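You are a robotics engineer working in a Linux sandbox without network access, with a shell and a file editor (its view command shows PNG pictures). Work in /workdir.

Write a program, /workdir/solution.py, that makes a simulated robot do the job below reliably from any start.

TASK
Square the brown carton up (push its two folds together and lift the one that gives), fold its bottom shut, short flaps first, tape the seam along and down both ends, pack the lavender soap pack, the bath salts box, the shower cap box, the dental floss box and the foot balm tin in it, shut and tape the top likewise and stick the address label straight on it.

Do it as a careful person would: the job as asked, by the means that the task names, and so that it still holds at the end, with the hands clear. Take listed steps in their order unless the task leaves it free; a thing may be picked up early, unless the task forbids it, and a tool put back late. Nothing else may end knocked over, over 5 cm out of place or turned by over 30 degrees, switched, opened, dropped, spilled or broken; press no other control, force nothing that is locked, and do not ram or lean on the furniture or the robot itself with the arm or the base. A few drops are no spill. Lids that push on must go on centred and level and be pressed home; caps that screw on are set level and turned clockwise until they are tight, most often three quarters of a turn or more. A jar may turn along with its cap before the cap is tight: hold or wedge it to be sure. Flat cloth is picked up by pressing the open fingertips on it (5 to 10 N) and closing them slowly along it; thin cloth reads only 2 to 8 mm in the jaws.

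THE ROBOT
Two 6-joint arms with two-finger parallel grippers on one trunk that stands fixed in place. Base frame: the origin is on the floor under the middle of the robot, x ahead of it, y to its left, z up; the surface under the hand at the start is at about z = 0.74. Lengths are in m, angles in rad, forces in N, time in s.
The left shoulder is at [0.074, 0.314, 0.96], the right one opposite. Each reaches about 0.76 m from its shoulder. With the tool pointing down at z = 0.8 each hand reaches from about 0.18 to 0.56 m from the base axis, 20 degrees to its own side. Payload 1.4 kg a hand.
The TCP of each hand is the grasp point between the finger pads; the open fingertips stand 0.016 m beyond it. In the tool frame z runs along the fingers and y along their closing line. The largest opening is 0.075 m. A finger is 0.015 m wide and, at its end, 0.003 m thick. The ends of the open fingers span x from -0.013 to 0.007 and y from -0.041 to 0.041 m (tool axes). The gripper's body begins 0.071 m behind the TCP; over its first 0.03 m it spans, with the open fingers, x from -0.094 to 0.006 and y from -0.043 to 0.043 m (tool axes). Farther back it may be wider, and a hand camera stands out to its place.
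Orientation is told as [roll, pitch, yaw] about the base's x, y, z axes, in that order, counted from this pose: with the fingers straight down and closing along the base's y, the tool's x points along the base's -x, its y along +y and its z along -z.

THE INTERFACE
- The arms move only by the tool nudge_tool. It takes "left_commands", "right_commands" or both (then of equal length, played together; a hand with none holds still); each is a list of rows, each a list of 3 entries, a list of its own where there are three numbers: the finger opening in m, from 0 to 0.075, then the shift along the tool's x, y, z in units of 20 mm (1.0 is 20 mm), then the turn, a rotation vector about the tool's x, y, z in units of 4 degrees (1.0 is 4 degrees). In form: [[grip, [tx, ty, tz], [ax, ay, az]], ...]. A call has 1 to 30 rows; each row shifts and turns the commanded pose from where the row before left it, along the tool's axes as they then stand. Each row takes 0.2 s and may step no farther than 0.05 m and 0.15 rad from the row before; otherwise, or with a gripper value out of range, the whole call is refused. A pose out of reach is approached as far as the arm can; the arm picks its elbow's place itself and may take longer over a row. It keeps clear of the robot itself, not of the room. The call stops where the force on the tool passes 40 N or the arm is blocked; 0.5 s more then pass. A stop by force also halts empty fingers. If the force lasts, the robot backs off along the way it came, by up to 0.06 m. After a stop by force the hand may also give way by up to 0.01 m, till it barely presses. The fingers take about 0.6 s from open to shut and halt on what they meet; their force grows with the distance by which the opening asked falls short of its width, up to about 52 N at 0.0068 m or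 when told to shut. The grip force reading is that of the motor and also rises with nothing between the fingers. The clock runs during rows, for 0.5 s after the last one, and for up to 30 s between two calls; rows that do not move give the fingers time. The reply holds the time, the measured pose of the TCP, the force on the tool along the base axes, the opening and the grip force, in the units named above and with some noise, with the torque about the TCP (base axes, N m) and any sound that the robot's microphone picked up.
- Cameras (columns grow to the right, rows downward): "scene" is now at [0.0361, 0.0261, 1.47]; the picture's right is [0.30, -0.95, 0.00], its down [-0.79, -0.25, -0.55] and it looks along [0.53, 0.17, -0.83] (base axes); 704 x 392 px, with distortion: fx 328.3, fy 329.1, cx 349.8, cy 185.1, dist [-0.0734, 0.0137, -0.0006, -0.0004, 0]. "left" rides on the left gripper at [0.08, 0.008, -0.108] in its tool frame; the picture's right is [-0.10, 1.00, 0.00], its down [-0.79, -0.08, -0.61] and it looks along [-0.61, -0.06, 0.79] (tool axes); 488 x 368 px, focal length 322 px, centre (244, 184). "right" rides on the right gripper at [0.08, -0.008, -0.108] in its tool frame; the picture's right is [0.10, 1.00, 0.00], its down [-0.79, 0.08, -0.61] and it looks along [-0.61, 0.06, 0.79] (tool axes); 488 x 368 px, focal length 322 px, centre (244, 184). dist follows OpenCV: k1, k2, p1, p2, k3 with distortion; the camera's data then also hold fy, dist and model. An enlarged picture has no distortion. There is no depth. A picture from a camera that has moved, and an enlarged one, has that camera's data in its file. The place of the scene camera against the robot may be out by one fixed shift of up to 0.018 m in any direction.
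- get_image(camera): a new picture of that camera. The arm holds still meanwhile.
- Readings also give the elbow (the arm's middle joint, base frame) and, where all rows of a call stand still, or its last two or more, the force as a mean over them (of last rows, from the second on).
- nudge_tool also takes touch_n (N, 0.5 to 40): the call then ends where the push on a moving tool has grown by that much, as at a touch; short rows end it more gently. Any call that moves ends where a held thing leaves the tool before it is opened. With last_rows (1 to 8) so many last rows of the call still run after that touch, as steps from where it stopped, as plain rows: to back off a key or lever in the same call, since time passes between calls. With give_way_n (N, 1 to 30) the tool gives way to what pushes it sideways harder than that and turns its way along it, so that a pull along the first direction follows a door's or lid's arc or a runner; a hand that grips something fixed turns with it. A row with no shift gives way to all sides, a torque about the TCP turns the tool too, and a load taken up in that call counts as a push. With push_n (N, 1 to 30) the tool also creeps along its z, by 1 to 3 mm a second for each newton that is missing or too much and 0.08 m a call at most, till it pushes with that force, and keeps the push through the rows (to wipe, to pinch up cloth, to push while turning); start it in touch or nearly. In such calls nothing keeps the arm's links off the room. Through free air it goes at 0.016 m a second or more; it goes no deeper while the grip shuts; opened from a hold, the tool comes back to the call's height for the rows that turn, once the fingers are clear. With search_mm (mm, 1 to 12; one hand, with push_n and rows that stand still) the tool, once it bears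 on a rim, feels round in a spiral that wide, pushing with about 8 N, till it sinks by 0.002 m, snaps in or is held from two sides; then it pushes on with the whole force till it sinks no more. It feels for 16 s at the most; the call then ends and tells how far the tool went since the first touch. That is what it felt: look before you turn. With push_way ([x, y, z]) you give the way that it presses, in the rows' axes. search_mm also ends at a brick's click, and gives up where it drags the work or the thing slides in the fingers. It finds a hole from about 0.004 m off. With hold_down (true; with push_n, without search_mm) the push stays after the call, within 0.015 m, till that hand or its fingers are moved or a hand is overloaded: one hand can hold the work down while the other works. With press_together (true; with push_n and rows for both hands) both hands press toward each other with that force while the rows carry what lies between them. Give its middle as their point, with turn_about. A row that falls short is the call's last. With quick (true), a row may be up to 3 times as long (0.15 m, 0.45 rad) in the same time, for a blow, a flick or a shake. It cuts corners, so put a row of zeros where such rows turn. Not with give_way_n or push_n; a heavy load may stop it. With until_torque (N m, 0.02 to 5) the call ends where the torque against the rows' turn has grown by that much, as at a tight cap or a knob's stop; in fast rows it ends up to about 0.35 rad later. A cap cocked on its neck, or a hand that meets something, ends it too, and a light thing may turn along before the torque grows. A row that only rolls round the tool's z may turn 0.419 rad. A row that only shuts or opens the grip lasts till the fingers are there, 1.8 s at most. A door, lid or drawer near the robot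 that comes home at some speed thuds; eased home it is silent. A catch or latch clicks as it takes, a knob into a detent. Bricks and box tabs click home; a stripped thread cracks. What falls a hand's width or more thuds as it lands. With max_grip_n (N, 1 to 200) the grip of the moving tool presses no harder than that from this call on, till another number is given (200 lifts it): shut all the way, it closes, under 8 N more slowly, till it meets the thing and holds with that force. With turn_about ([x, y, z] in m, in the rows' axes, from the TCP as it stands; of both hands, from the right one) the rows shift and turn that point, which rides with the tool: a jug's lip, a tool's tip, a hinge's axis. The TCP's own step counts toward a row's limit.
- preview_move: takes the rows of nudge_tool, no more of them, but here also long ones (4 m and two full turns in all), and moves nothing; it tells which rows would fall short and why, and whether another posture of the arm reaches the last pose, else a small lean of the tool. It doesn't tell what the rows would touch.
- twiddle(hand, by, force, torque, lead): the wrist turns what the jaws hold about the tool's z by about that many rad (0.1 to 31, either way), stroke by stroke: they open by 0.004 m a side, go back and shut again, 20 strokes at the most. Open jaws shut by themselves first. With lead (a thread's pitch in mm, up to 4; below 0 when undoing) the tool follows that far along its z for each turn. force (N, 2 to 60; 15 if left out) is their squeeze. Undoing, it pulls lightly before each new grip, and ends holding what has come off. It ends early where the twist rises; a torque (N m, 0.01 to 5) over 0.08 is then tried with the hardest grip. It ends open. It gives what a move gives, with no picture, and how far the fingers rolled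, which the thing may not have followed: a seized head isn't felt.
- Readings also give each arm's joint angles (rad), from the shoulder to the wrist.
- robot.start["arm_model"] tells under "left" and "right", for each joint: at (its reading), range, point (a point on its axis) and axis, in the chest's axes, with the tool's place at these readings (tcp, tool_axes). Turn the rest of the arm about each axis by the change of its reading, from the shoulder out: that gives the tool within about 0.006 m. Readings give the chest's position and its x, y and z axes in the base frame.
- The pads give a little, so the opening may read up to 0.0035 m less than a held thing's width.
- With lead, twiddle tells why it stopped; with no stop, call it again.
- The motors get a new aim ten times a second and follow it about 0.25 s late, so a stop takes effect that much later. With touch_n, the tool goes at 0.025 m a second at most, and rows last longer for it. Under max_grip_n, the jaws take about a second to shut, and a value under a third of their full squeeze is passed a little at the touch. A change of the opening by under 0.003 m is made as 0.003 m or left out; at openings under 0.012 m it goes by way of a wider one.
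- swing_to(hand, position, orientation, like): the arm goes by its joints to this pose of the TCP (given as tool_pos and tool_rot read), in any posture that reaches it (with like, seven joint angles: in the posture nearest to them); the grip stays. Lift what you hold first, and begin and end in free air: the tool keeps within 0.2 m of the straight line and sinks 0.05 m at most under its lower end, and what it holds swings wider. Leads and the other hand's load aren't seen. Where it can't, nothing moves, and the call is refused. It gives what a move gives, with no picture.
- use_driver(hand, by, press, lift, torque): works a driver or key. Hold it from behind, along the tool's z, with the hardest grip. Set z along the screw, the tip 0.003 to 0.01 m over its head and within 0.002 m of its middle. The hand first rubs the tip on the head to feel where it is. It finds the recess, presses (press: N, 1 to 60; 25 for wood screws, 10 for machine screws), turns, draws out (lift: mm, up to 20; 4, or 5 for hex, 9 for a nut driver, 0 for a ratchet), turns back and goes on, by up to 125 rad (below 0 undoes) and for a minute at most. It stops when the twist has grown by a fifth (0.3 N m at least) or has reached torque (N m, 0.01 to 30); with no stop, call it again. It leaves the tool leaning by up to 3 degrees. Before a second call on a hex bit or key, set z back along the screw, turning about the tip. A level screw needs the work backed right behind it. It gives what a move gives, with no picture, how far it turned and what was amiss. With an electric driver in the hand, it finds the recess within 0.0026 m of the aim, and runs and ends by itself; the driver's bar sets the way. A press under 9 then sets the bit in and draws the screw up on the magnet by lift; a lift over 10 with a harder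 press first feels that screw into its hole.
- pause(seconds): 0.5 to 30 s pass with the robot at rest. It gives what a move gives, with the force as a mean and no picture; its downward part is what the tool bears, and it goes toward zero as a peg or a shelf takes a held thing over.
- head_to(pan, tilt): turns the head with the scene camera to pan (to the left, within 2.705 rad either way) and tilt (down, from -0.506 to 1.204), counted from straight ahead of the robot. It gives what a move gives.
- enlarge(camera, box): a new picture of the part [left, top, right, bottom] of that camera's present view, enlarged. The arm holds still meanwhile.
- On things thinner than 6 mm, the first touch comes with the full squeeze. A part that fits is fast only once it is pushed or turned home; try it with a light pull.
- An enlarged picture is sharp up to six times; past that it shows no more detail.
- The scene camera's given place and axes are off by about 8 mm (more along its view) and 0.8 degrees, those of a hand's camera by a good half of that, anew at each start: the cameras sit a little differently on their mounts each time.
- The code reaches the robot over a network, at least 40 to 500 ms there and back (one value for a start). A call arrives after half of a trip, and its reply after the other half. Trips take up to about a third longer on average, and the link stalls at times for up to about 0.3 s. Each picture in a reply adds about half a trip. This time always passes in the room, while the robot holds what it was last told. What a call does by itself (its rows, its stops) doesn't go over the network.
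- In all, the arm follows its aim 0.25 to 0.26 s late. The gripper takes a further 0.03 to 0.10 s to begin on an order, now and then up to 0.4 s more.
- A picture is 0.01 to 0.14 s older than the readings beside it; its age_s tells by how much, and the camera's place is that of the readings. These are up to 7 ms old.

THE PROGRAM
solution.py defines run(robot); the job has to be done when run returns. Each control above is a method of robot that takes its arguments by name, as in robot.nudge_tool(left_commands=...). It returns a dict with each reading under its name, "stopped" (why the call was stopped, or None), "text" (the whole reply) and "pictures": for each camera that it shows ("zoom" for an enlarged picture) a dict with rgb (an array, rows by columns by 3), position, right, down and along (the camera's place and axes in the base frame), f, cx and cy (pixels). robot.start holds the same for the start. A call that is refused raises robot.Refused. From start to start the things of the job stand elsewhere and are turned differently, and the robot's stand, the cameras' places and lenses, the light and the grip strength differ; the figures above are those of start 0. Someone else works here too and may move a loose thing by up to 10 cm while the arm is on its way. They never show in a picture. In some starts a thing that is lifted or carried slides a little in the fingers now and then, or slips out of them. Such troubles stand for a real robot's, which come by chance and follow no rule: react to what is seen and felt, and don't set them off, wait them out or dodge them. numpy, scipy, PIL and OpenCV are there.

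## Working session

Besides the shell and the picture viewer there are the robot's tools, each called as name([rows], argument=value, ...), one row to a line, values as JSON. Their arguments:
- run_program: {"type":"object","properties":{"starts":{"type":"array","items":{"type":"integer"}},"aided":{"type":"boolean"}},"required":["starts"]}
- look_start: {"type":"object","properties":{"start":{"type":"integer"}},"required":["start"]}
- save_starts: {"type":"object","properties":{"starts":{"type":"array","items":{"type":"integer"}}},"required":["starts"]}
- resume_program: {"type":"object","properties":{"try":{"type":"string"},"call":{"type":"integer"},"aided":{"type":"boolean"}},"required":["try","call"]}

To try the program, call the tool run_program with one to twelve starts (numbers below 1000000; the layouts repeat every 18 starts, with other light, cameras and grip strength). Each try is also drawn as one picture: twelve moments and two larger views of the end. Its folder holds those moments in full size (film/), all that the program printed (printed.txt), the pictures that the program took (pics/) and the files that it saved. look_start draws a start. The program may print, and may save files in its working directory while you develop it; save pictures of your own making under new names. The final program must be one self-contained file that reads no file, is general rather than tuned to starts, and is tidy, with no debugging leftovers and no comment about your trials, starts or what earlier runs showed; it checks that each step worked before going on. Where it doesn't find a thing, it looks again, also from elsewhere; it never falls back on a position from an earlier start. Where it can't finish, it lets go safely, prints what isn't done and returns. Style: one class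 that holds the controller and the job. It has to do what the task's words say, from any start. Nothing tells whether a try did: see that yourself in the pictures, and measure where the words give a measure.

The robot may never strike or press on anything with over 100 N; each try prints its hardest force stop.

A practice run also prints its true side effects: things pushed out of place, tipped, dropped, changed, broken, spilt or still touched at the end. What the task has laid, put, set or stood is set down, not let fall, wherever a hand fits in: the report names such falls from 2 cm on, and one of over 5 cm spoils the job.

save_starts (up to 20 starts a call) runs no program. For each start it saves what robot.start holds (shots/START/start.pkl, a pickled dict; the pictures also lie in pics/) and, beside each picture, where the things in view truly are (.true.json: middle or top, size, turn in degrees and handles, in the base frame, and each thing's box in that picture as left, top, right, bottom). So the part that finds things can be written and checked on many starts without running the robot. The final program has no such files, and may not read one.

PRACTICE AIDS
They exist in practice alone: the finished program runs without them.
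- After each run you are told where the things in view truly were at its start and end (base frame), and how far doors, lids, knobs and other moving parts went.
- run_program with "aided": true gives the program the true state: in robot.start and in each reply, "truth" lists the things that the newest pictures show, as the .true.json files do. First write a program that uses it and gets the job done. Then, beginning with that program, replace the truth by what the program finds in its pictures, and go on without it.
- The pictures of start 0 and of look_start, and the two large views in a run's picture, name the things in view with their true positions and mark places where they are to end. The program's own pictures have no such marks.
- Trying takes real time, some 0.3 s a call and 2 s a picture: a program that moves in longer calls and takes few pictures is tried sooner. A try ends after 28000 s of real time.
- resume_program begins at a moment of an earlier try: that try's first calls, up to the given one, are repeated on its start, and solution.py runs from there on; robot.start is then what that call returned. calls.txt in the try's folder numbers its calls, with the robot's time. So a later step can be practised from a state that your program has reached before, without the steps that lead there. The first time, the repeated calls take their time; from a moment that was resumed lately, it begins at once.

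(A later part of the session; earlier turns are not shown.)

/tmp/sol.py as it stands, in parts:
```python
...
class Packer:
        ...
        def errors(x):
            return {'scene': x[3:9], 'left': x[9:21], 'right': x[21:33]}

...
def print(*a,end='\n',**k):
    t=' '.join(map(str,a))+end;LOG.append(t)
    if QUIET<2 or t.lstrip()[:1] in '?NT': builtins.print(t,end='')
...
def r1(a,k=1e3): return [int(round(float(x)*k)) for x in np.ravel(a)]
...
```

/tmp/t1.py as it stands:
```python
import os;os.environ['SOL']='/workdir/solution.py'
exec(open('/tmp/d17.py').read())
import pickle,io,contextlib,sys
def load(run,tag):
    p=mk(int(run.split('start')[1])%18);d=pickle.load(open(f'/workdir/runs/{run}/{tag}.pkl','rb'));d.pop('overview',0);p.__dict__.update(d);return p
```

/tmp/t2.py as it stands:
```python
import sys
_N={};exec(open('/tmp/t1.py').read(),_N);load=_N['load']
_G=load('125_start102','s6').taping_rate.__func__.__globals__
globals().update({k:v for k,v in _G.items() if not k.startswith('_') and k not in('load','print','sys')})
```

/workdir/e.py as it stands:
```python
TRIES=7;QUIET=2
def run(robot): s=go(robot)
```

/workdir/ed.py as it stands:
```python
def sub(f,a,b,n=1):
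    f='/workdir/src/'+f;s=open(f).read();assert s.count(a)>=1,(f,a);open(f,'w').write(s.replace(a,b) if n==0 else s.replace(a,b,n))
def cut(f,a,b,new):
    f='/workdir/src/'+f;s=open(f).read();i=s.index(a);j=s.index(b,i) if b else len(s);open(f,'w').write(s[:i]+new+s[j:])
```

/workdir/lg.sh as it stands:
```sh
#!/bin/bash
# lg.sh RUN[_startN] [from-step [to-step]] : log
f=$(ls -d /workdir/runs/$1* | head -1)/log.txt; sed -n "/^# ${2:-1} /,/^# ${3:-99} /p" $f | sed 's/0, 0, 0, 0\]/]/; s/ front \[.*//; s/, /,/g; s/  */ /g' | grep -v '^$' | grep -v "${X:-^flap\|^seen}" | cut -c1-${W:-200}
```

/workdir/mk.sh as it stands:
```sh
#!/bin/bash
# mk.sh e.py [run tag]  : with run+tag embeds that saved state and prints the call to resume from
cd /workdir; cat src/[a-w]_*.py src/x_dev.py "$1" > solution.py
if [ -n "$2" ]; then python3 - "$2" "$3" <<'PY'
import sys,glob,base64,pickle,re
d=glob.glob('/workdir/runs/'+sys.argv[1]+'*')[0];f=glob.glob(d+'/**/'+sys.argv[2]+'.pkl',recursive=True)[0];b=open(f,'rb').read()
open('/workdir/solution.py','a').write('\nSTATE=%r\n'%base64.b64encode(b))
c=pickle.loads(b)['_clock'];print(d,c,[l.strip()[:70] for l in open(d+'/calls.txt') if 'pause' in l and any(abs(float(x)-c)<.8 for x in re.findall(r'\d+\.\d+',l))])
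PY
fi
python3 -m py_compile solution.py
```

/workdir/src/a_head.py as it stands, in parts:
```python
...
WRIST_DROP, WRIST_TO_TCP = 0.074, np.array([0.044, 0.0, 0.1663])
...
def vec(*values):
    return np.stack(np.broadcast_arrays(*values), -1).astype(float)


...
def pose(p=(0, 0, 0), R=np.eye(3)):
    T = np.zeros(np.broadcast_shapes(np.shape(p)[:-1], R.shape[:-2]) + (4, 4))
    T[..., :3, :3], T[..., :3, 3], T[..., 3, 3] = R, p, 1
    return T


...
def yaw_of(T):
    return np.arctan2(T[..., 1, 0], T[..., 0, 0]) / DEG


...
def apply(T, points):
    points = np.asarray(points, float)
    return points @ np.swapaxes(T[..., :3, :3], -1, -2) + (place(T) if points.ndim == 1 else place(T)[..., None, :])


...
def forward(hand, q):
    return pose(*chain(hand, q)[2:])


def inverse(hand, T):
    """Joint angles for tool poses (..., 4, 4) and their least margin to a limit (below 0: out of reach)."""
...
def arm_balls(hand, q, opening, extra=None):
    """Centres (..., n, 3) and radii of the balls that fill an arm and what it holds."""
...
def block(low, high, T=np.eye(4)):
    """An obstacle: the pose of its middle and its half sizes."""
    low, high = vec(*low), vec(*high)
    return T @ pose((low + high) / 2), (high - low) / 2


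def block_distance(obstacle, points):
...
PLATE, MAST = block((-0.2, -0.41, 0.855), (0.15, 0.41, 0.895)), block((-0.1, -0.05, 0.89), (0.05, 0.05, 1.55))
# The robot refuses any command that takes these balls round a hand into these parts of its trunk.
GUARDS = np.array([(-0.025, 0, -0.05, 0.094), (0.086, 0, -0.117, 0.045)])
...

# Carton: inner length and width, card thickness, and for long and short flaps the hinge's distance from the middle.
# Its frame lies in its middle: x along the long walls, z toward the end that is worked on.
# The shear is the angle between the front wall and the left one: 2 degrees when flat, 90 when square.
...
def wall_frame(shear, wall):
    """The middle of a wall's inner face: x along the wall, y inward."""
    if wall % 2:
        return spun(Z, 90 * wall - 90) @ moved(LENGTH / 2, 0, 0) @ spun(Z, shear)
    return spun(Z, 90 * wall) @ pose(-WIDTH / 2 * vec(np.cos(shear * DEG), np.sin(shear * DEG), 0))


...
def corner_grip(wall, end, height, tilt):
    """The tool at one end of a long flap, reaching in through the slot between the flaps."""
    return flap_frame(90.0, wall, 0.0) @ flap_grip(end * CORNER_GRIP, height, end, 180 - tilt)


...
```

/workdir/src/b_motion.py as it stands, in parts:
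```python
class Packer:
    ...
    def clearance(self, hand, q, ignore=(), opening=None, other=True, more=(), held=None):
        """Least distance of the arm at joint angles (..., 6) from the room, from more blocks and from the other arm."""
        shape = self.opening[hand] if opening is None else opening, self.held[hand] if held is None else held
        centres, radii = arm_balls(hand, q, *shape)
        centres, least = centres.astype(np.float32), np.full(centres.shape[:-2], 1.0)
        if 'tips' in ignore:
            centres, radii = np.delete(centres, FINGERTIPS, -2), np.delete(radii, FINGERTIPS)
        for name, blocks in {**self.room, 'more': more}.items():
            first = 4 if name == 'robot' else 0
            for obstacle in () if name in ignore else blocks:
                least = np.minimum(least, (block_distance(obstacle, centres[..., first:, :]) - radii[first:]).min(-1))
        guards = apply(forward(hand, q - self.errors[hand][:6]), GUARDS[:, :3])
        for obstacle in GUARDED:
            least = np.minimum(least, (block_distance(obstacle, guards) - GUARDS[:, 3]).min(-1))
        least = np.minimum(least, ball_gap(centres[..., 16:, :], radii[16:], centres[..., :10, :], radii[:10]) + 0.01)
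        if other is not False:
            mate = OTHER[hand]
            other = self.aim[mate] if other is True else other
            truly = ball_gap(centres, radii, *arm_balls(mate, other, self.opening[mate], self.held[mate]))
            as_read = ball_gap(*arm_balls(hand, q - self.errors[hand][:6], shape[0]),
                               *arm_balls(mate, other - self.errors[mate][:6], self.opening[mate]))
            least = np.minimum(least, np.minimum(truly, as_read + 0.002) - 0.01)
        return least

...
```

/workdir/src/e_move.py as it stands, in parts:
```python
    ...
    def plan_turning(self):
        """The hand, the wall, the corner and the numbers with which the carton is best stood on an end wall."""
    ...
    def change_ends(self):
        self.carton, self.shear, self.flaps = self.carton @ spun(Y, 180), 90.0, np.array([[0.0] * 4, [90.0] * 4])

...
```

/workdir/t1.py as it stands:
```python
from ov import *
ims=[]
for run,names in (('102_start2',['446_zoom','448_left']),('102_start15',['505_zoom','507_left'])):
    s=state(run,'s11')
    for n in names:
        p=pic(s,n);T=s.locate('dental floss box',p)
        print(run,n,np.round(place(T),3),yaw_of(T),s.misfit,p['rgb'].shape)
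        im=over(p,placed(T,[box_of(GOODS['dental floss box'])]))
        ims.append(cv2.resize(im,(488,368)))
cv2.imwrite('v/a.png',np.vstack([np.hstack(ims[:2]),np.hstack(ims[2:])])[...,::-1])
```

```bash
cd /workdir && W=240 X='^seen\|^!ripple\|^!survey\|^\[ ' ./lg.sh 125_start107 17 20 | head -30; cat src/h_label.py; sed -n '1,/def steps/p' src/b_motion.py
```

```text
# 17 laying the label on t=1860 cpu=328
found label s [576,-257,18] [2,-8,-1] 3
!here [27.098 0.927 9.883 27.025 -0.687] [11]
found label r [574,-258,18] [0,-9,-1] 11
shut l[-101,745,183]F[0,0,-2]w40.3 r[-46,-13,4]F[0,0,1]w0.0 C[421,-116,792]y149t90 
MOVED address label [-30,-12,107,0,19] stick_label:2674
MOVED address label [-84,171,-2,-49,22] travel:973 stick_label:2676
over l[-435,321,154]F[0,0,-2]w40.3 r[-16,-14,109]F[1,1,-1]w0.0 C[421,-116,792]y149t90 
MOVED address label [13,-8,-23,-1,0] stick_label:2680
MOVED address label [-15,9,-19,1,-2] stick_label:2680
MOVED address label [-6,3,-10,0,-14] stick_label:2680
MOVED address label [-4,2,-10,0,-14] stick_label:2680
MOVED address label [-1,1,-5,-1,-11] stick_label:2680
MOVED address label [-1,1,-8,0,0] stick_label:2682
!labelled [3,-35,76,115] 0 {'name': 'address label','centre': [0.446,-0.082,0.845],'size': [0.076,0.114,0.0],'yaw': -121.0,'tilt': 0,'foot_top_z': [0.845,0.845]}
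# 18 pressing the label t=1901 cpu=329
!dab right [3,-1] [15]
? step 18 the arm was stopped: stopped in row 4 (right hand): the force on the tool passed its limit at 40 N (the readings are from after the stop); the command press_label:2720 follow:799 play:789
!dab right [3,-1] [15]
!labelled [3,-35,76,115] 0 {'name': 'address label','centre': [0.446,-0.082,0.845],'size': [0.076,0.114,0.0],'yaw': -121.0,'tilt': 0,'foot_top_z': [0.844,0.845]}
# 19 putting the tape gun back t=1950 cpu=331
!carry [-0.062 19.98 ] [18]
found gun r [404,-586,-132] [-5,-9,0] 37
found gun s [410,-473,4] [-2,-5,-2] 7
The carton is packed,taped and labelled.

    # ---------------------------------------------------------------- the address label

    def labelling_rate(self, carton, azimuth, side, picking, laying, turn):
        box = [block((-0.114, -0.079, -0.1), (0.114, 0.079, 0), seam_of(carton))]
        grip = raised(self.things['label'], FEEDER_TOP) @ label_grip(azimuth, side, picking, 0, 0.0002 * picking)
        way = label_place(carton, turn, azimuth) @ label_grip(azimuth, side, laying, vec(-0.03, 0), vec(0.11, 0.01))
        options = dict(opening=0.026, other=False, more=box)
        room = np.min([self.rate('right', grip @ moved(0, 0, vec(0, -0.02, -0.045)), ('label',), **options),
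                       self.rate('right', grip, **options) + 0.004,
                       self.rate('right', joined(way, way[:, 1:] @ moved(0, 0, -0.044)), opening=0.008, other=False, more=box)], 0)
        return np.minimum(room, 0.012) - (2e-5 * np.abs(azimuth) + 1e-4 * (picking + laying - 30))[:, 0]

    def stick_label(self):
        """Peels the label off its feeder by the free end, lays it on the carton from the far end on, and presses it."""
        self.find('label')
        azimuth, side, picking, laying, turn = self.arrange(self.labelling_rate, LABELLING_RANGES, 0.004)
        self.travel('right', forward('right', self.viewpoints('right', place(self.things['label']) + FEEDER_TOP * Z, 1)[0]))
        if not self.still_there('label', 'right'):
            raise Trouble('the label feeder has been moved')
        label, spot = raised(self.things['label'], FEEDER_TOP), label_place(self.carton, turn, azimuth)
        grip = label @ label_grip(azimuth, side, picking, 0, 0.0002 * picking)
        self.travel('right', grip @ moved(0, 0, -0.045), 0.026)
        self.follow('right', grip @ moved(0, 0, np.linspace(-0.04, 0, 6)))
        for _ in range(3):
            self.grip('right', 0, max_grip_n=200)
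            self.rep('shut', .09, C=label)
            if self.state['right_grip_width'] < 0.001:
                break
            self.grip('right', 0.026)
            self.move('right', pose(-0.005 * label[:3, 0]) @ self.aimed('right'))
        else:
            raise Trouble('the fingers catch the feeder')
        self.follow('right', label @ label_grip(azimuth, side, picking, vec(0.003, 0.008, 0.015, 0.02, 0.025, 0.03),
                                                vec(0.006, 0.015, 0.03, 0.05, 0.08, 0.12)))
        self.travel('right', spot @ label_grip(azimuth, side, laying, -0.03, 0.11))
        self.rep('over', .12, C=spot)
        for height in (0.085, 0.065, 0.045, 0.025, 0.011):
            back = np.sqrt(0.097 ** 2 - min(height, 0.08) ** 2) - 0.099
            self.move('right', spot @ label_grip(azimuth, side, laying, back, height), 0.004)
        self.move('right', self.aimed('right'), opening=0.008)
        self.move('right', self.aimed('right') @ moved(0, 0, -0.044), 0.003)
        self.move('right', raised(self.aimed('right'), 0.04))
        self.park('right')
        self.things['label on carton'] = self.labelled()

    def labelled(self):
        """The label's frame on the carton, by the white patch there."""
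        seam = seam_of(self.carton)
        picture = self.scene_picture(place(seam), 0.16)
        points = vec(np.arange(-0.11, 0.11, 0.001)[:, None], np.arange(-0.075, 0.075, 0.001), 0)
        _, saturation, light = (sample(part, project(picture, apply(seam, points))) for part in colours(picture['rgb']))
        white = ((saturation < 0.25) & (light > np.median(light))).astype(np.uint8)
        white = cv2.morphologyEx(white, cv2.MORPH_OPEN, np.ones((3, 3))) > 0
        if white.sum() < 2500:
            raise Trouble('the label is not on the carton')
        (x, y), (length, width), turn = cv2.minAreaRect(points[white][:, :2].astype(np.float32))
        turn = wrap(turn + 90 * (length < width), 180)
        print('!labelled', r1([x, y, length, width]), round(turn), self.truth('address label'))
        return seam @ moved(x, y, 0) @ spun(Z, turn)

    def press_label(self):
        """Presses the label on with both fingertips, dab by dab from its middle outward."""
        label = self.things['label on carton']

        def dab(along, tilt, turn):
            return label @ moved(along, 0, 0.001) @ spun(Z, 180 * (turn > 0)) @ leaning(0, tilt)

        def best(hand):
            def rating(tilt, turn):
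                poses = raised(dab(vec(-0.05, 0.05, -0.05, 0.05), tilt, turn), vec(0, 0, 0.03, 0.03))
                return np.minimum(self.rate(hand, poses, push=-10 * Z, opening=0.04), 0.015) - 1e-4 * np.abs(tilt[:, 0])

            return *self.search(rating, [(-35, 35), (-1, 1)]), hand

        choice, rate, hand = max(map(best, HANDS), key=lambda option: option[1])
        print('!dab', hand, r1(choice, 1), r1([rate]))
        self.travel(hand, raised(dab(0, *choice), 0.03), 0.04)
        for along in sorted(np.linspace(-0.05, 0.05, 9), key=abs):
            self.follow(hand, raised(dab(along, *choice), vec(0.014, 0.004, 0, 0, 0, 0, 0.014)),
                        push=np.outer(vec(0, 0, 0.5, 1, 1, 0, 0), -10 * Z))
        self.move(hand, raised(dab(along, *choice), 0.03))
        self.park(hand)
        if abs(wrap(yaw_of(self.labelled()) - yaw_of(self.carton), 180)) > 8:
            raise Trouble('the label is not straight')
class Packer:
    """Controls the two arms and does the packing job."""

    def __init__(self, robot):
        self.robot = robot
        self.state = dict(robot.start)
        self.random = np.random.default_rng(0)
        self.room = {'robot': [PLATE, MAST], 'table': [block((-1, -2, 0), (2, 2, TABLE))]}
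        self.table, self.overview, self.failures = None, None, 0
        self.rolling, self.sounds, self.bearing = None, [], 0
        self.things, self.homes, self.packed, self.sizes, self.weight = {}, {}, {}, dict(GOODS), 1.0
        self.carton, self.shear, self.flaps, self.stands = None, FLAT, np.zeros((2, 4)), []
        self.opening = {hand: self.state[hand + '_grip_width'] for hand in HANDS}
        self.carried, self.held, self.load = (dict.fromkeys(HANDS) for _ in range(3))
        self.errors = {'scene': np.zeros(6), 'left': np.zeros(12), 'right': np.zeros(12)}
        self.mounts = {hand: inv(self.read_pose(hand)) @ camera_pose(self.state['pictures'][hand]) for hand in HANDS}
        self.trims = {hand: np.zeros(6) for hand in HANDS}
        self.aim, self.command, self.lead = {}, {}, {hand: np.zeros(6) for hand in HANDS}
        for hand in HANDS:
            self.restart(hand)

    # ---------------------------------------------------------------- arm control

    def read_pose(self, hand):
        axes = Rotation.from_euler('xyz', self.state[hand + '_tool_rot']).as_matrix() @ DOWN
        return pose(self.state[hand + '_tool_pos'], axes)

    def joint_error(self, hand):
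        """How far the links truly stand from what the motors read: fixed offsets and the first joint's play."""
        return self.errors[hand][:6] + self.trims[hand] - vec(0.6 * self.lead[hand][0], 0, 0, 0, 0, 0)

    def trim(self, hand, errors):
        """Sets the further joint errors that hold in the present posture."""
        self.aim[hand], self.trims[hand] = self.aim[hand] + errors - self.trims[hand], errors

    def joints(self, hand):
        return inverse(hand, self.read_pose(hand))[0] + self.joint_error(hand)

    def tool(self, hand):
        return forward(hand, self.joints(hand))

    def tip(self, hand):
        return apply(self.tool(hand), Z * TIP)

    def aimed(self, hand):
        return forward(hand, self.aim[hand])

    def force(self, hand, point=Z * TIP):
        """The force on a point of the tool, from how far each joint is bent away from its command."""
        q = inverse(hand, self.read_pose(hand))[0]
        points, axes, tcp, R = chain(hand, q)
        bent = q - inverse(hand, self.command[hand])[0] + self.lead[hand] + bend_for(hand, q, self.load[hand])
        levers = np.cross(axes, tcp + R @ point - points) / (STIFFNESS * FRICTION_LEAD)[:, None]
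        return np.linalg.lstsq(levers, bent / FRICTION_LEAD, rcond=None)[0]

    def restart(self, hand):
        """Takes the measured pose as the commanded one, as the robot does after a stop."""
        self.command[hand] = self.read_pose(hand)
        self.aim[hand], self.lead[hand] = self.joints(hand), np.zeros(6)

    def synchronise(self, hand):
        """Tells the robot the commanded pose outright, since rows only add to it. The hand has to be in free air."""
        T = self.command[hand]
        angles = Rotation.from_matrix(T[:3, :3] @ DOWN).as_euler('xyz')
        self.state.update(self.robot.swing_to(hand=hand, position=place(T).tolist(), orientation=angles.tolist(),
                                              like=self.state[hand + '_joint angles']))

    def rows_for(self, hand, steps):
        """Rows for steps of (joint angles, opening, force to push with), with friction and load fed forward."""
        rows = []
        for q, opening, push in steps:
            change = q - self.aim[hand]
            self.lead[hand] = np.clip(self.lead[hand] + 6 * change, -FRICTION_LEAD, FRICTION_LEAD)
            bend = bend_for(hand, q, push) + bend_for(hand, q, self.load[hand])
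            motors = q - self.joint_error(hand) + self.lead[hand] + bend
            goal = forward(hand, np.clip(motors, Q_MIN + 0.01, Q_MAX - 0.01))
            parts = []
            for T in line(self.command[hand], goal, 0.049, 0.148):
                step = inv(self.command[hand]) @ T
                parts.append([float(np.clip(opening, 0, OPEN)), (step[:3, 3] / 0.02).tolist(),
                              (rotvec(step[:3, :3]) / (4 * DEG)).tolist()])
                self.command[hand] = T
            rows.append(parts)
            self.aim[hand], self.opening[hand] = q, opening
        return rows

    def play(self, steps, **options):
        """Plays joint steps for one hand or both together."""
        count = max(map(len, steps.values()))
        parts = {hand: self.rows_for(hand, s + s[-1:] * (count - len(s))) for hand, s in steps.items()}
        self.dcheck()
        rows = {hand: [] for hand in steps}
        for k in range(count):
            longest = max(len(parts[hand][k]) for hand in steps)
            for hand in steps:
                part = parts[hand][k]
                rows[hand] += part + [[part[-1][0], [0, 0, 0], [0, 0, 0]]] * (longest - len(part))
        for first in range(0, max(map(len, rows.values())), 30):
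            commands = {hand + '_commands': r[first:first + 30] for hand, r in rows.items()}
            self.state.update(self.robot.nudge_tool(**commands, **options))
            self.dwatch()
            if self.state['stopped']:
                for hand in HANDS:
                    self.restart(hand)
                raise Trouble(f"the arm was stopped: {self.state['stopped']}")

    def steps(self, hand, poses, opening=None, push=None):
```

```bash
cd /workdir && ./mk.sh e.py; cat > /tmp/b.py <<'E'
exec(open("/tmp/t2.py").read())
for run in sys.argv[1:]:
    s=load(run,'s7');s.change_ends();s.failures=0
    rate,hand,wall,end,choice=s.plan_turning()
    hold, outward = corner_grip(wall, end, *choice[:2]), (s.carton @ wall_frame(90.0, wall))[:3, 0] * end
    q=inverse(hand,pose(.045*outward)@s.carton@hold)[0];out=[]
    for e in(0,1):
        c,r=arm_balls(hand,q-e*s.errors[hand][:6],.04);d=block_distance(PLATE,c[4:])-r[4:];out+=[4+d.argmin(),r1([d.min()])]
    print(run,int(rate*1e3),np.round(s.carton[:2,3],2),round(yaw_of(s.carton)),*out,r1(s.errors[hand][:6]),flush=True)
E
(python3 /tmp/b.py 125_start101 125_start107 125_start104 125_start91 125_start94 > /tmp/b1.txt 2>&1 & python3 /tmp/b.py 125_start103 125_start97 120_start71 120_start74 120_start81 > /tmp/b2.txt 2>&1; wait); cat /tmp/b1.txt /tmp/b2.txt | cut -c1-170; grep -h -B1 "would meet the robot" runs/11[07]*/log.txt runs/12[05]*/log.txt | grep -v '^--' | sed 's/out of reach, approached as far as the arm can: row [0-9]* (row [0-9]*: the arm would//' | cut -c1-130 | grep -v 'stand_on_end:20[56]' | head -30
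```

```text
125_start101 6 [ 0.44 -0.21] -35 14 [53] 14 [57] [16, -2, -1, -31, 20, 21]
125_start107 6 [ 0.44 -0.11] -27 14 [18] 14 [6] [-29, 0, -2, -13, -11, -7]
125_start104 2 [ 0.44 -0.2 ] -34 14 [52] 14 [56] [12, -5, 6, -22, 3, 0]
125_start91 5 [ 0.43 -0.21] -35 14 [46] 14 [44] [-6, 0, 2, 4, -11, -31]
125_start94 4 [ 0.46 -0.13] -29 14 [53] 14 [47] [-21, 1, 11, 28, -12, 30]
125_start103 6 [ 0.42 -0.2 ] -35 14 [37] 14 [36] [1, -4, 0, -32, 23, -32]
125_start97 6 [ 0.46 -0.09] -31 14 [52] 14 [50] [-6, 8, 5, 14, -20, -52]
120_start71 6 [ 0.4  -0.26] -47 14 [62] 14 [55] [-16, 2, -11, -8, -8, 0]
120_start74 6 [ 0.46 -0.01] -22 14 [22] 14 [24] [1, 11, 15, 25, 1, 0]
120_start81 6 [ 0.44 -0.2 ] -51 5 [115] 14 [112] [-26, 16, 1, 59, -8, -14]
!end [4] right 0 -1 [  0.03  48.27   0.35  -0.17 -56.5    0.02   0.27 -26.     0.39  -0.   107.81]
?said right hand  meet the robot's body;  travel:938 stand_on_end:1979 turn_over:2043
!ripple -70(0) -10(4) -2(10) -70(0)
?said right hand  meet the robot's body;  raise_flap:1453 square_up:1589
!ripple -70(0) -5(2) -1(106) -70(0)
?said right hand  meet the robot's body;  raise_flap:1453 square_up:1589
!ripple 2(6) -2(5) -3(5) -4(5)
?said right hand  meet the robot's body;  raise_flap:1453 square_up:1589
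!ripple 2(7) -11(3) -2(8) -5(7)
?said right hand  meet the robot's body;  raise_flap:1489 square_up:1628
!end [6] right 0 -1 [  0.03  49.06   0.35  -0.21 -73.64  -0.03  -0.26 -23.87   0.42  -0.06 -44.27]
?said right hand  meet the robot's body travel:969 stand_on_end:2029 turn_over:2093
!ripple 2(5) -7(4) -2(9) -4(9)
?said right hand  meet the robot's body;  raise_flap:1489 square_up:1628
pinch l[-559,253,153]F[0,-1,0]w0.0 r[60,-1,93]F[0,23,-3]w58.8 BBF=-32 C[383,-67,747]y-93t2 
?said right hand  meet the robot's body;  raise_flap:1489 square_up:1628
!plan [-20, 68, 389, -131, 337, -110] [1, 1] [27, 40, 20, -158, 57, 89, 15, -39, 16, 2] [10]
?said right hand  meet the robot's body travel:969 square_up:1631
!cmdgap [507, 10, 17] travel 973
?said right hand  meet the robot's body travel:973 square_up:1655
!ripple 1(5) -4(4) -1(5) -1(3)
?said right hand  meet the robot's body;  raise_flap:1506 square_up:1652
!end [6] right 0 -1 [  0.03  49.06   0.35  -0.21 -61.53  -0.    -0.58 -23.02   0.35  -0.12 -75.23]
!cmdgap [170, 80, 4] travel 973
!end [6] right 0 -1 [  0.03  49.     0.36  -0.2  -65.41   0.05  -0.53  -2.4    0.33  -0.1  -59.51]
!ripple 10(8) -70(0) -3(4) 0(6)
!cmdgap [39, 380, 4] stand_on_end 2067
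flap l[88,78,102]F[0,0,0]w2.5 r[222,329,207]F[0,0,-2]w23.5 C[505,-25,792]y-4t90 FTF=43.7 LTF=85.5 
?said left hand  meet the robot's body; crease:1781
```

```bash
cd /workdir && cat > /tmp/p.py <<'E'
from ed import *
sub('b_motion.py','''        guards = apply(forward(hand, q - self.errors[hand][:6]), GUARDS[:, :3])
        for obstacle in GUARDED:
            least = np.minimum(least, (block_distance(obstacle, guards) - GUARDS[:, 3]).min(-1))
''','''        read = forward(hand, q - self.errors[hand][:6])
        for obstacle, guards in GUARDED:
            least = np.minimum(least, (block_distance(obstacle, apply(read, guards[:, :3])) - guards[:, 3]).min(-1))
''')
cut('a_head.py','''# The robot refuses any command that takes''','''
# Carton: inner length''','''# The robot refuses any command that takes these balls round a hand or a wrist into these parts of its trunk.
HAND_GUARDS = np.array([(-0.025, 0, -0.05, 0.094), (0.086, 0, -0.117, 0.045)])
GUARDED = ([(block((-0.2, -0.418, 0.792), (0.151, 0.418, 0.852)), HAND_GUARDS),
            (PLATE, np.array([(*-WRIST_TO_TCP, 0.045)]))]
           + [(block((0.015, y - 0.045, 0.85), (0.105, y + 0.045, 0.963)), HAND_GUARDS) for y in (-0.3, 0.3)])
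''')
sub('h_label.py','''vec(0.014, 0.004, 0, 0, 0, 0, 0.014)),
                        push=np.outer(vec(0, 0, 0.5, 1, 1, 0, 0), -10 * Z))''','''vec(0.014, 0.004, 0, 0, 0, 0, 0, 0, 0, 0.014)),
                        push=np.outer(vec(0, 0, 0, 0.15, 0.4, 0.7, 1, 1, 0.3, 0), -10 * Z))''')
E
PYTHONPATH=. python3 /tmp/p.py; grep -n "GUARDS\|GUARDED" src/*.py | cut -c1-120;  W=200 X='^seen\|^!ripple\|^!survey\|^\[ ' ./lg.sh 125_start93 6 8 | tail -n +12 | head -40
```

```text
src/a_head.py:261:HAND_GUARDS = np.array([(-0.025, 0, -0.05, 0.094), (0.086, 0, -0.117, 0.045)])
src/a_head.py:262:GUARDED = ([(block((-0.2, -0.418, 0.792), (0.151, 0.418, 0.852)), HAND_GUARDS),
src/a_head.py:264:           + [(block((0.015, y - 0.045, 0.85), (0.105, y + 0.045, 0.963)), HAND_GUARDS) for y in (-0.3
src/b_motion.py:138:        for obstacle, guards in GUARDED:
!open [(17102,5),(12494,0)]
MOVED brown carton [39,16,12,-2,-6] travel:973 park:1388 tape:2401
?look again 0.021687342322123482
?look again 0.03244742891665747
?look again 0.0750711034102162
? step 6 the carton does not stand as it should tape:2403 look_over:1419
?look again 0.0750711034102162
?look again 0.07645131467944546
?look again 0.07505874683523182
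!here [ 91.278 89.931 0.046 90. 33.978 34.31 -0.078 26.239 -0.062 -68.714 46.935 151.313] [14]
!canturn [6]
found gun r [430,-419,36] [-11,-6,-1] 21
!glance left [-9,21,-5] [] [27,9]
? step 6 the carton has been moved tape:2391 press_shut:2356 glance:1856 confirm:1309
?look again 0.020653029803950333
?look again 0.032469556837403137
?look again 0.07556233517545743
found gun s [431,-418,35] [-8,-3,-2] 7
!here [ 91.91 90.17 0.045 90. 36.51 38. -0.061 28.887 -0.066 -67.591 46.767 139.582] [14]
!canturn [6]
found gun r [430,-421,35] [-9,-6,-2] 22
~ [0,1,-4,2,0,0]~~ [0,1,-3,1,0,0]!glance left [-8,22,-3] [] [27,10]
? step 6 the carton has been moved tape:2391 press_shut:2356 glance:1856 confirm:1309
?look again 0.022138480969701585
?look again 0.032599798651754094
?look again 0.07580462892704223
found gun s [431,-419,34] [-8,-2,-2] 8
!here [ 92.358 89.249 0.049 87.52 37.108 31.365 -0.074 27.814 -0.065 -67.652 46.954 138.461] [14]
!canturn [6]
found gun r [428,-422,35] [-11,-5,-1] 19
!glance left [-9,22,-4] [] [28,8]
? step 6 the carton has been moved tape:2391 press_shut:2356 glance:1856 confirm:1309
?look again 0.019214534237378973
?look again 0.03269667789912767
?look again 0.07509496628510398
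found gun s [427,-421,34] [-9,-2,-2] 6
!here [ 91.012 89.678 0.047 90. 34.19 31.833 -0.072 28.032 -0.066 -70.929 45.703 138.691] [14]
!canturn [6]
found gun r [425,-424,34] [-11,-5,-2] 21
!glance left [-10,22,-5] [] [28,11]
```

```bash
cd /workdir && cat src/c_vision.py | sed -n '/def confirm/,$p'; sed -n '/def follow/,/def clearance/p' src/b_motion.py
```

```text
    def confirm(self):
        """Makes sure that the carton is still where it is thought to be. Gives the picture."""
        before, picture = self.carton, self.scene_picture(place(self.carton), 0.24)
        if self.survey([picture], (0.006, 0.006, 0), (0, 0, 3))[0] < 0.55:
            self.carton = before
            raise Trouble('the carton has been moved')
        return picture

    # ---------------------------------------------------------------- calibration

    def looking(self, hand, point, azimuth, tilt, spin, distance):
        """The tool pose from which the hand's camera sees a point above the fingers, looking in a given way."""
        camera = pose(point) @ leaning(azimuth, tilt, spin) @ moved(0, 0, TIP - distance) @ spun(X, -14)
        return camera @ inv(self.mounts[hand])

    def viewpoints(self, hand, point, count, tilt=50):
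        """Well spread joint angles from which the hand's camera sees a point above the fingers."""
        draw = self.random.uniform((-130, 0, 0, 0.34), (130, tilt, 360, 0.44), (600, 4)).T
        q, margin = inverse(hand, self.looking(hand, point, *draw))
        q = q[margin > 0.15]
        q = q[self.clearance(hand, q, more=self.panels()) > 0.05]
        chosen = [self.aim[hand]]
        while len(chosen) <= min(count, len(q)):
            chosen.append(q[np.linalg.norm((q[:, None] - chosen) * vec(2, 2, 2, 1, 1, 0.6), axis=2).min(1).argmax()])
        return sorted(chosen[1:], key=lambda one: one[5])

    def rough_errors(self, pictures, spread):
        """The further joint errors with which the carton's outline best parts card from the rest in a hand's pictures."""
        hand, panels, views = pictures[0]['hand'], self.panels(), []
        for picture in pictures:
            numbers, points, normals, _ = outline(picture, panels, 0.008)
            points = np.array([apply(panels[number][0], point) for number, point in zip(numbers, points)]).reshape(-1, 3)
            views.append((picture, np.where(picture['clear'] > 0, picture['card'], np.nan), points, normals))

        def rating(*errors):
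            errors, total = np.hstack(errors), 0
            for picture, card, points, normals in views:
                camera = self.camera_of(picture, {hand: self.errors[hand] + np.pad(errors, ((0, 0), (0, 6)))})
                pixels = project({**picture, 'pose': camera}, points)
                steps = [sample(card, pixels - gap * normals, np.nan) - sample(card, pixels + gap * normals, np.nan)
                         for gap in (3, 8, 20)]
                total += np.nansum(steps, (0, 2)) / (np.isfinite(steps).sum((0, 2)) + 30)
            return total - 0.015 * ((errors / spread) ** 2).sum(1)

        return self.search(rating, np.outer(spread, (-3, 3)))[0]

    def calibrate(self):
        """Finds the errors of the joints and of the cameras from pictures of the flat carton. Tells whether they agree."""
        middle, panels = place(self.carton), carton_panels(FLAT)
        pictures = [self.scene_picture(middle, 0.24)]
        for hand in HANDS:
            views = self.viewpoints(hand, middle, 6)
            if len(views) < 3:
                raise Trouble(f'the {hand} hand has no view of the carton')
            for q in views:
                self.travel(hand, forward(hand, q))
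                pictures.append(self.hand_picture(hand))
            self.park(hand)
        pictures.append(self.scene_picture(middle, 0.24))

        def errors(x):
            return {'scene': x[3:9], 'left': x[9:21], 'right': x[21:33]}

        def model(x):
            return placed(lying(*x[:3]), panels)

        guess = np.r_[middle[:2], yaw_of(self.carton), np.zeros(30)]
        first = np.concatenate([guess[:3], self.errors['scene']] + [
            self.errors[hand] + np.r_[self.rough_errors([p for p in pictures if p['hand'] == hand], ARM_ERRORS[:6]), np.zeros(6)]
            for hand in HANDS])
        x, shares = self.fit_outline(pictures, model, guess, np.r_[0.03, 0.03, 3, [0.008] * 6, ARM_ERRORS, ARM_ERRORS],
                                     (24, 16, 10, 6, 4, 3), lambda p, x: self.camera_of(p, errors(x)), first)
        print('!cal', r1(shares, 100), r1(x[:2]), round(x[2], 1), r1(x[3:]))
        for hand in HANDS:
            self.aim[hand] = self.aim[hand] + errors(x)[hand][:6] - self.errors[hand][:6]
        self.carton, self.errors = lying(*x[:3]), errors(x)
        self.overview['pose'] = self.camera_of(self.overview)
        agreeing = [picture['hand'] for picture, share in zip(pictures, shares) if share > 0.6]
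        return agreeing.count(None) == 2 and min(map(agreeing.count, HANDS)) >= 3

    def park(self, *hands):
        for hand in hands:
            rest = moved(0.25, 0.42 * SIDE[hand], 1.0) @ leaning(25 * SIDE[hand], 5)
            if np.linalg.norm(place(self.aimed(hand)) - place(rest)) > 0.02:
                self.travel(hand, rest)
                self.synchronise(hand)

    def look_over(self, flaps=4, shear=3):
        """Takes both arms out of the view and finds the standing carton anew: near where it was, else anywhere.

        Its flaps and its shear may have changed by about so many degrees, and shut flaps may have sprung open.
        """
        def survey(spread):
            return self.survey([picture], (0.012, 0.012, 0), (0, 0, 5), shear, spread * (self.flaps < 75) * [[1], [0]],
                               (30, 20, 12, 6, 3, 3))[0]

        self.park(*HANDS)
        before, foot, shut = (self.carton, self.shear, self.flaps), flat_pose(*self.carton[:2, 3], 0), self.is_shut()
        shape = apply(inv(foot), corners_of(self.panels()))
        for attempt in range(3):
            picture = self.scene_picture(place(self.carton), 0.24 + 0.06 * attempt)
            T = self.locate('carton', picture, shape) if attempt else foot
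            if T is not None:
                self.carton = flat_pose(*T[:2, 3], wrap(yaw_of(T), 180)) @ inv(foot) @ self.carton
                survey(flaps)
                shown = self.read_flaps(picture)
                if shut and (attempt == 2 or shown[::2].any()):
                    self.flaps[UPPER, ::2] = 55
                share = survey(np.where(shown, 1.5, flaps))
                self.read_flaps(picture)
                self.rep('seen',0)
                if share > 0.7:
                    return
            print('?look again', self.misfit)
            self.carton, self.shear, self.flaps = before
        raise Trouble('the carton does not stand as it should')
    def follow(self, hand, poses, opening=None, push=None, **options):
        self.play({hand: self.steps(hand, poses, opening, push)}, **options)

    def grip(self, hand, opening, **options):
        self.follow(hand, [self.aimed(hand)] * 2, opening, **options)

    def move(self, hand, goal, step=0.02, opening=None, push=None, **options):
        """Moves one hand in a straight line."""
        self.follow(hand, line(self.aimed(hand), goal, step), opening, push, **options)

    # ---------------------------------------------------------------- way finding

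    def clearance(self, hand, q, ignore=(), opening=None, other=True, more=(), held=None):
```

```bash
cd /workdir && ./mk.sh e.py && cat dryall.sh && ./dryall.sh 17 11 0 12 2>&1 | tail -20 | cut -c1-200
```

```text
#!/bin/bash
cd /workdir; cp solution.py /tmp/sol.py; echo ${@:-0 1 2 3 4 5 7 8 9 10 11 12 13 14 15 16 17} | tr ' ' '\n' | SOL=/tmp/sol.py xargs -P2 -n1 python3 dry.py -q > /tmp/dryall.txt 2>&1; sort -n -s /tmp/dryall.txt | cut -c1-330
0 calls 481 cpu 160 drags 10 gaps 1 
11 calls 495 cpu 169 drags 9 gaps 1 
12 calls 459 cpu 145 drags 9 gaps 0 
17 calls 511 cpu 214 drags 10 gaps 3 
```

run_program(starts=[90,101,102,93,107,110,113,117,118,124,121,115], aided=true)

```text
start 90: the program ran to its end; ended at 1415 s after 691 calls; force stops 0; side effects: none; picture: runs/131_start90/film.png
truly, at the start (base frame, m): lavender soap pack middle [0.359, 0.228, 0.754], turned 113.0 degrees; brown carton inside top [0.49, 0.038, 0.818], turned -108.0 degrees; bath salts box middle [0.518, 0.205, 0.759], turned 156.0 degrees; shower cap box middle [0.473, 0.339, 0.751], turned -20.0 degrees; dental floss box middle [0.552, 0.435, 0.75], turned 173.0 degrees; foot balm tin middle [0.433, 0.469, 0.752], turned 113.0 degrees; brown carton back bottom flap middle [0.401, -0.091, 0.751], turned to 0.0 degrees (shut 90.0, open 0.0); brown carton front bottom flap middle [0.447, 0.051, 0.742], turned to 0.0 degrees (shut 90.0, open 0.0); brown carton back wall middle [0.486, -0.119, 0.751], turned to 178.0 degrees (shut 90.0, open 0.0); brown carton left bottom flap middle [0.462, 0.084, 0.748], turned to 0.0 degrees (shut 90.0, open 0.0); brown carton left wall middle [0.543, 0.057, 0.748], turned to 2.0 degrees (shut 90.0, open 0.0); wall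 lamp plug middle [0.597, 0.612, 1.122], turned -90.0 degrees; brown carton back top flap middle [0.57, -0.146, 0.751], turned to 0.0 degrees (shut 90.0, open 0.0); brown carton front top flap middle [0.616, -0.003, 0.742], turned to 0.0 degrees (shut 90.0, open 0.0); blue tape gun middle [0.476, -0.358, 0.769], turned 10.0 degrees; brown carton left top flap middle [0.624, 0.031, 0.748], turned to 0.0 degrees (shut 90.0, open 0.0)
truly, at the end (base frame, m): brown carton middle [0.412, -0.163, 0.792], turned 140.0 degrees; address label middle [0.441, -0.126, 0.845], turned -130.0 degrees; blue tape gun middle [0.473, -0.358, 0.769], turned 10.0 degrees; brown carton front top flap middle [0.436, -0.134, 0.843], turned to 90.2 degrees (shut 90.0, open 0.0); wall lamp plug middle [0.597, 0.612, 1.122], turned -90.0 degrees; brown carton left top flap middle [0.519, -0.153, 0.839], turned to 89.9 degrees (shut 90.0, open 0.0); brown carton right top flap middle [0.406, -0.058, 0.839], turned to 89.9 degrees (shut 90.0, open 0.0); brown carton left wall middle [0.547, -0.178, 0.792], turned to 90.6 degrees (shut 90.0, open 0.0); brown carton back top flap middle [0.488, -0.076, 0.843], turned to 90.3 degrees (shut 90.0, open 0.0)
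truly, parts that move: brown carton back bottom flap turns from 90 (shut) to 0 (open) degrees: 0 at the start, -77 to 90.5 on the way, 90 at the end; brown carton front bottom flap turns from 90 (shut) to 0 (open) degrees: 0 at the start, -12 to 90.5 on the way, 90 at the end; brown carton back wall turns from 90 (shut) to 0 (open) degrees: 178 at the start, 45 to 178 on the way, 89.4 at the end; brown carton left bottom flap turns from 90 (shut) to 0 (open) degrees: 0 at the start, 0 to 154.9 on the way, 89.7 at the end; brown carton left wall turns from 90 (shut) to 0 (open) degrees: 2 at the start, 2 to 135 on the way, 90.6 at the end; brown carton back top flap turns from 90 (shut) to 0 (open) degrees: 0 at the start, -1.4 to 90.3 on the way, 90.3 at the end; brown carton front top flap turns from 90 (shut) to 0 (open) degrees: 0 at the start, -2.3 to 90.3 on the way, 90.2 at the end; brown carton left top flap turns from 90 (shut) to 0 (open) degrees: 0 at the start, -20.6 to 134.1 on the way, 89.9 at the end
The carton is packed, taped and labelled.

start 101: the program ran to its end; ended at 1913 s after 782 calls; force stops 0; side effects: none; picture: runs/131_start101/film.png
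truly, at the start (base frame, m): brown carton middle [0.37, -0.054, 0.742], turned -74.0 degrees; lavender soap pack middle [0.371, 0.216, 0.754], turned 108.0 degrees; brown carton inside top [0.328, -0.066, 0.818], turned -74.0 degrees; bath salts box middle [0.341, 0.342, 0.759], turned -155.0 degrees; shower cap box middle [0.45, 0.168, 0.751], turned 82.0 degrees; dental floss box middle [0.227, 0.081, 0.75], turned -163.0 degrees; foot balm tin middle [0.236, 0.22, 0.752], turned 171.0 degrees; address label middle [0.625, -0.309, 0.815], turned -89.0 degrees; brown carton front bottom flap middle [0.285, -0.079, 0.742], turned to 0.0 degrees (shut 90.0, open 0.0); brown carton back bottom flap middle [0.327, -0.223, 0.751], turned to 0.0 degrees (shut 90.0, open 0.0); brown carton left bottom flap middle [0.279, -0.044, 0.748], turned to 0.0 degrees (shut 90.0, open 0.0); brown carton back wall middle [0.412, -0.198, 0.751], turned to 178.0 degrees (shut 90.0, open 0.0); brown carton left wall middle [0.361, -0.02, 0.748], turned to 2.0 degrees (shut 90.0, open 0.0); brown carton front top flap middle [0.456, -0.029, 0.742], turned to 0.0 degrees (shut 90.0, open 0.0); brown carton back top flap middle [0.497, -0.174, 0.751], turned to 0.0 degrees (shut 90.0, open 0.0); brown carton left top flap middle [0.442, 0.003, 0.748], turned to 0.0 degrees (shut 90.0, open 0.0)
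truly, at the end (base frame, m): brown carton middle [0.258, -0.115, 0.792], turned 101.0 degrees; address label middle [0.381, -0.085, 0.845], turned 9.0 degrees; brown carton left top flap middle [0.348, -0.174, 0.839], turned to 90.0 degrees (shut 90.0, open 0.0); brown carton left wall middle [0.354, -0.212, 0.792], turned to 90.6 degrees (shut 90.0, open 0.0); brown carton front top flap middle [0.295, -0.108, 0.843], turned to 90.2 degrees (shut 90.0, open 0.0); blue tape gun middle [0.481, -0.511, 0.769], turned 16.0 degrees; brown carton back top flap middle [0.371, -0.096, 0.843], turned to 90.3 degrees (shut 90.0, open 0.0); brown carton back wall middle [0.409, -0.089, 0.792], turned to 89.4 degrees (shut 90.0, open 0.0); brown carton right top flap middle [0.319, -0.03, 0.839], turned to 90.0 degrees (shut 90.0, open 0.0)
truly, parts that move: brown carton front bottom flap turns from 90 (shut) to 0 (open) degrees: 0 at the start, -12.8 to 90.3 on the way, 90 at the end; brown carton back bottom flap turns from 90 (shut) to 0 (open) degrees: 0 at the start, -82.3 to 90.3 on the way, 90 at the end; brown carton left bottom flap turns from 90 (shut) to 0 (open) degrees: 0 at the start, 0 to 147.4 on the way, 89.7 at the end; brown carton back wall turns from 90 (shut) to 0 (open) degrees: 178 at the start, 45 to 178 on the way, 89.4 at the end; brown carton left wall turns from 90 (shut) to 0 (open) degrees: 2 at the start, 2 to 135 on the way, 90.6 at the end; brown carton front top flap turns from 90 (shut) to 0 (open) degrees: 0 at the start, -1.9 to 90.3 on the way, 90.2 at the end; brown carton back top flap turns from 90 (shut) to 0 (open) degrees: 0 at the start, -0.6 to 90.3 on the way, 90.3 at the end; brown carton left top flap turns from 90 (shut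) to 0 (open) degrees: 0 at the start, -19.5 to 134.3 on the way, 90 at the end
?said right hand out of reach, approached as far as the arm can: row 24 (row 24: the arm would meet the robot's body travel:979 square_up:1661
?said left hand out of reach, approached as far as the arm can: row 2 (row 2: the arm would meet the other arm; shor travel:979 park:1394 stand_on_end:2080
?said left hand out of reach, approached as far as the arm can: row 1 (row 1: the arm would meet the other arm; shor travel:979 park:1394 stand_on_end:2080
?desync left [1207, 1050, -962, -507, -807, 1491]
? step 11 the dental floss box is not between the fingers pack:2607 shift:2552 take:2152 check_grip:2166
The carton is packed, taped and labelled.

start 102: the program ran to its end; ended at 1601 s after 726 calls; force stops 0; side effects: none; picture: runs/131_start102/film.png
truly, at the start (base frame, m): lavender soap pack middle [0.315, 0.339, 0.754], turned -87.0 degrees; brown carton inside top [0.451, 0.034, 0.818], turned -113.0 degrees; bath salts box middle [0.483, 0.214, 0.759], turned -175.0 degrees; shower cap box middle [0.44, 0.417, 0.751], turned 140.0 degrees; dental floss box middle [0.393, 0.258, 0.75], turned -84.0 degrees; foot balm tin middle [0.32, 0.158, 0.752], turned 117.0 degrees; address label middle [0.671, -0.206, 0.815], turned -61.0 degrees; blue tape gun middle [0.447, -0.381, 0.769], turned 2.0 degrees; brown carton left bottom flap middle [0.428, 0.083, 0.748], turned to 0.0 degrees (shut 90.0, open 0.0); brown carton front bottom flap middle [0.41, 0.052, 0.742], turned to 0.0 degrees (shut 90.0, open 0.0); brown carton right wall middle [0.418, -0.153, 0.744], turned to 2.0 degrees (shut 90.0, open 0.0); brown carton left wall middle [0.506,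 0.049, 0.748], turned to 2.0 degrees (shut 90.0, open 0.0); brown carton right bottom flap middle [0.341, -0.12, 0.744], turned to -0.0 degrees (shut 90.0, open 0.0); brown carton right top flap middle [0.496, -0.187, 0.744], turned to -0.0 degrees (shut 90.0, open 0.0); brown carton back wall middle [0.432, -0.121, 0.751], turned to 178.0 degrees (shut 90.0, open 0.0); brown carton back bottom flap middle [0.351, -0.086, 0.751], turned to 0.0 degrees (shut 90.0, open 0.0)
truly, at the end (base frame, m): brown carton middle [0.393, -0.212, 0.792], turned 135.0 degrees; address label middle [0.43, -0.178, 0.845], turned -133.0 degrees; blue tape gun middle [0.44, -0.381, 0.769], turned 2.0 degrees; brown carton front top flap middle [0.42, -0.185, 0.843], turned to 90.2 degrees (shut 90.0, open 0.0); wall lamp plug middle [0.548, 0.562, 1.122], turned -90.0 degrees; brown carton left top flap middle [0.5, -0.21, 0.839], turned to 89.9 degrees (shut 90.0, open 0.0); brown carton right top flap middle [0.395, -0.107, 0.839], turned to 89.9 degrees (shut 90.0, open 0.0); brown carton front bottom flap middle [0.42, -0.185, 0.742], turned to 90.0 degrees (shut 90.0, open 0.0); brown carton left wall middle [0.527, -0.238, 0.792], turned to 90.6 degrees (shut 90.0, open 0.0); brown carton back top flap middle [0.476, -0.132, 0.843], turned to 90.2 degrees (shut 90.0, open 0.0); brown carton right wall middle [0.369, -0.08, 0.792], turned to 90.6 degrees (shut 90.0, open 0.0); wall lamp cord middle [0.545, 0.496, 1.343]
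truly, parts that move: brown carton left bottom flap turns from 90 (shut) to 0 (open) degrees: 0 at the start, -0.1 to 152.7 on the way, 89.7 at the end; brown carton front bottom flap turns from 90 (shut) to 0 (open) degrees: 0 at the start, -14.8 to 90.4 on the way, 90 at the end; brown carton right wall turns from 90 (shut) to 0 (open) degrees: 2 at the start, 2 to 135 on the way, 90.6 at the end; brown carton left wall turns from 90 (shut) to 0 (open) degrees: 2 at the start, 2 to 135 on the way, 90.6 at the end; brown carton right bottom flap turns from 90 (shut) to 0 (open) degrees: -0 at the start, -0 to 147.1 on the way, 89.7 at the end; brown carton right top flap turns from 90 (shut) to 0 (open) degrees: -0 at the start, -18.5 to 141.3 on the way, 89.9 at the end; brown carton back wall turns from 90 (shut) to 0 (open) degrees: 178 at the start, 45 to 178 on the way, 89.4 at the end; brown carton back bottom flap turns from 90 (shut) to 0 (open) degrees: 0 at the start, -88.1 to 90.4 on the way, 90 at the end
?still lavender soap pack False 0.0666536896968083
The carton is packed, taped and labelled.

start 93: the program ran to its end; ended at 1586 s after 715 calls; force stops 0; side effects: none; picture: runs/131_start93/film.png
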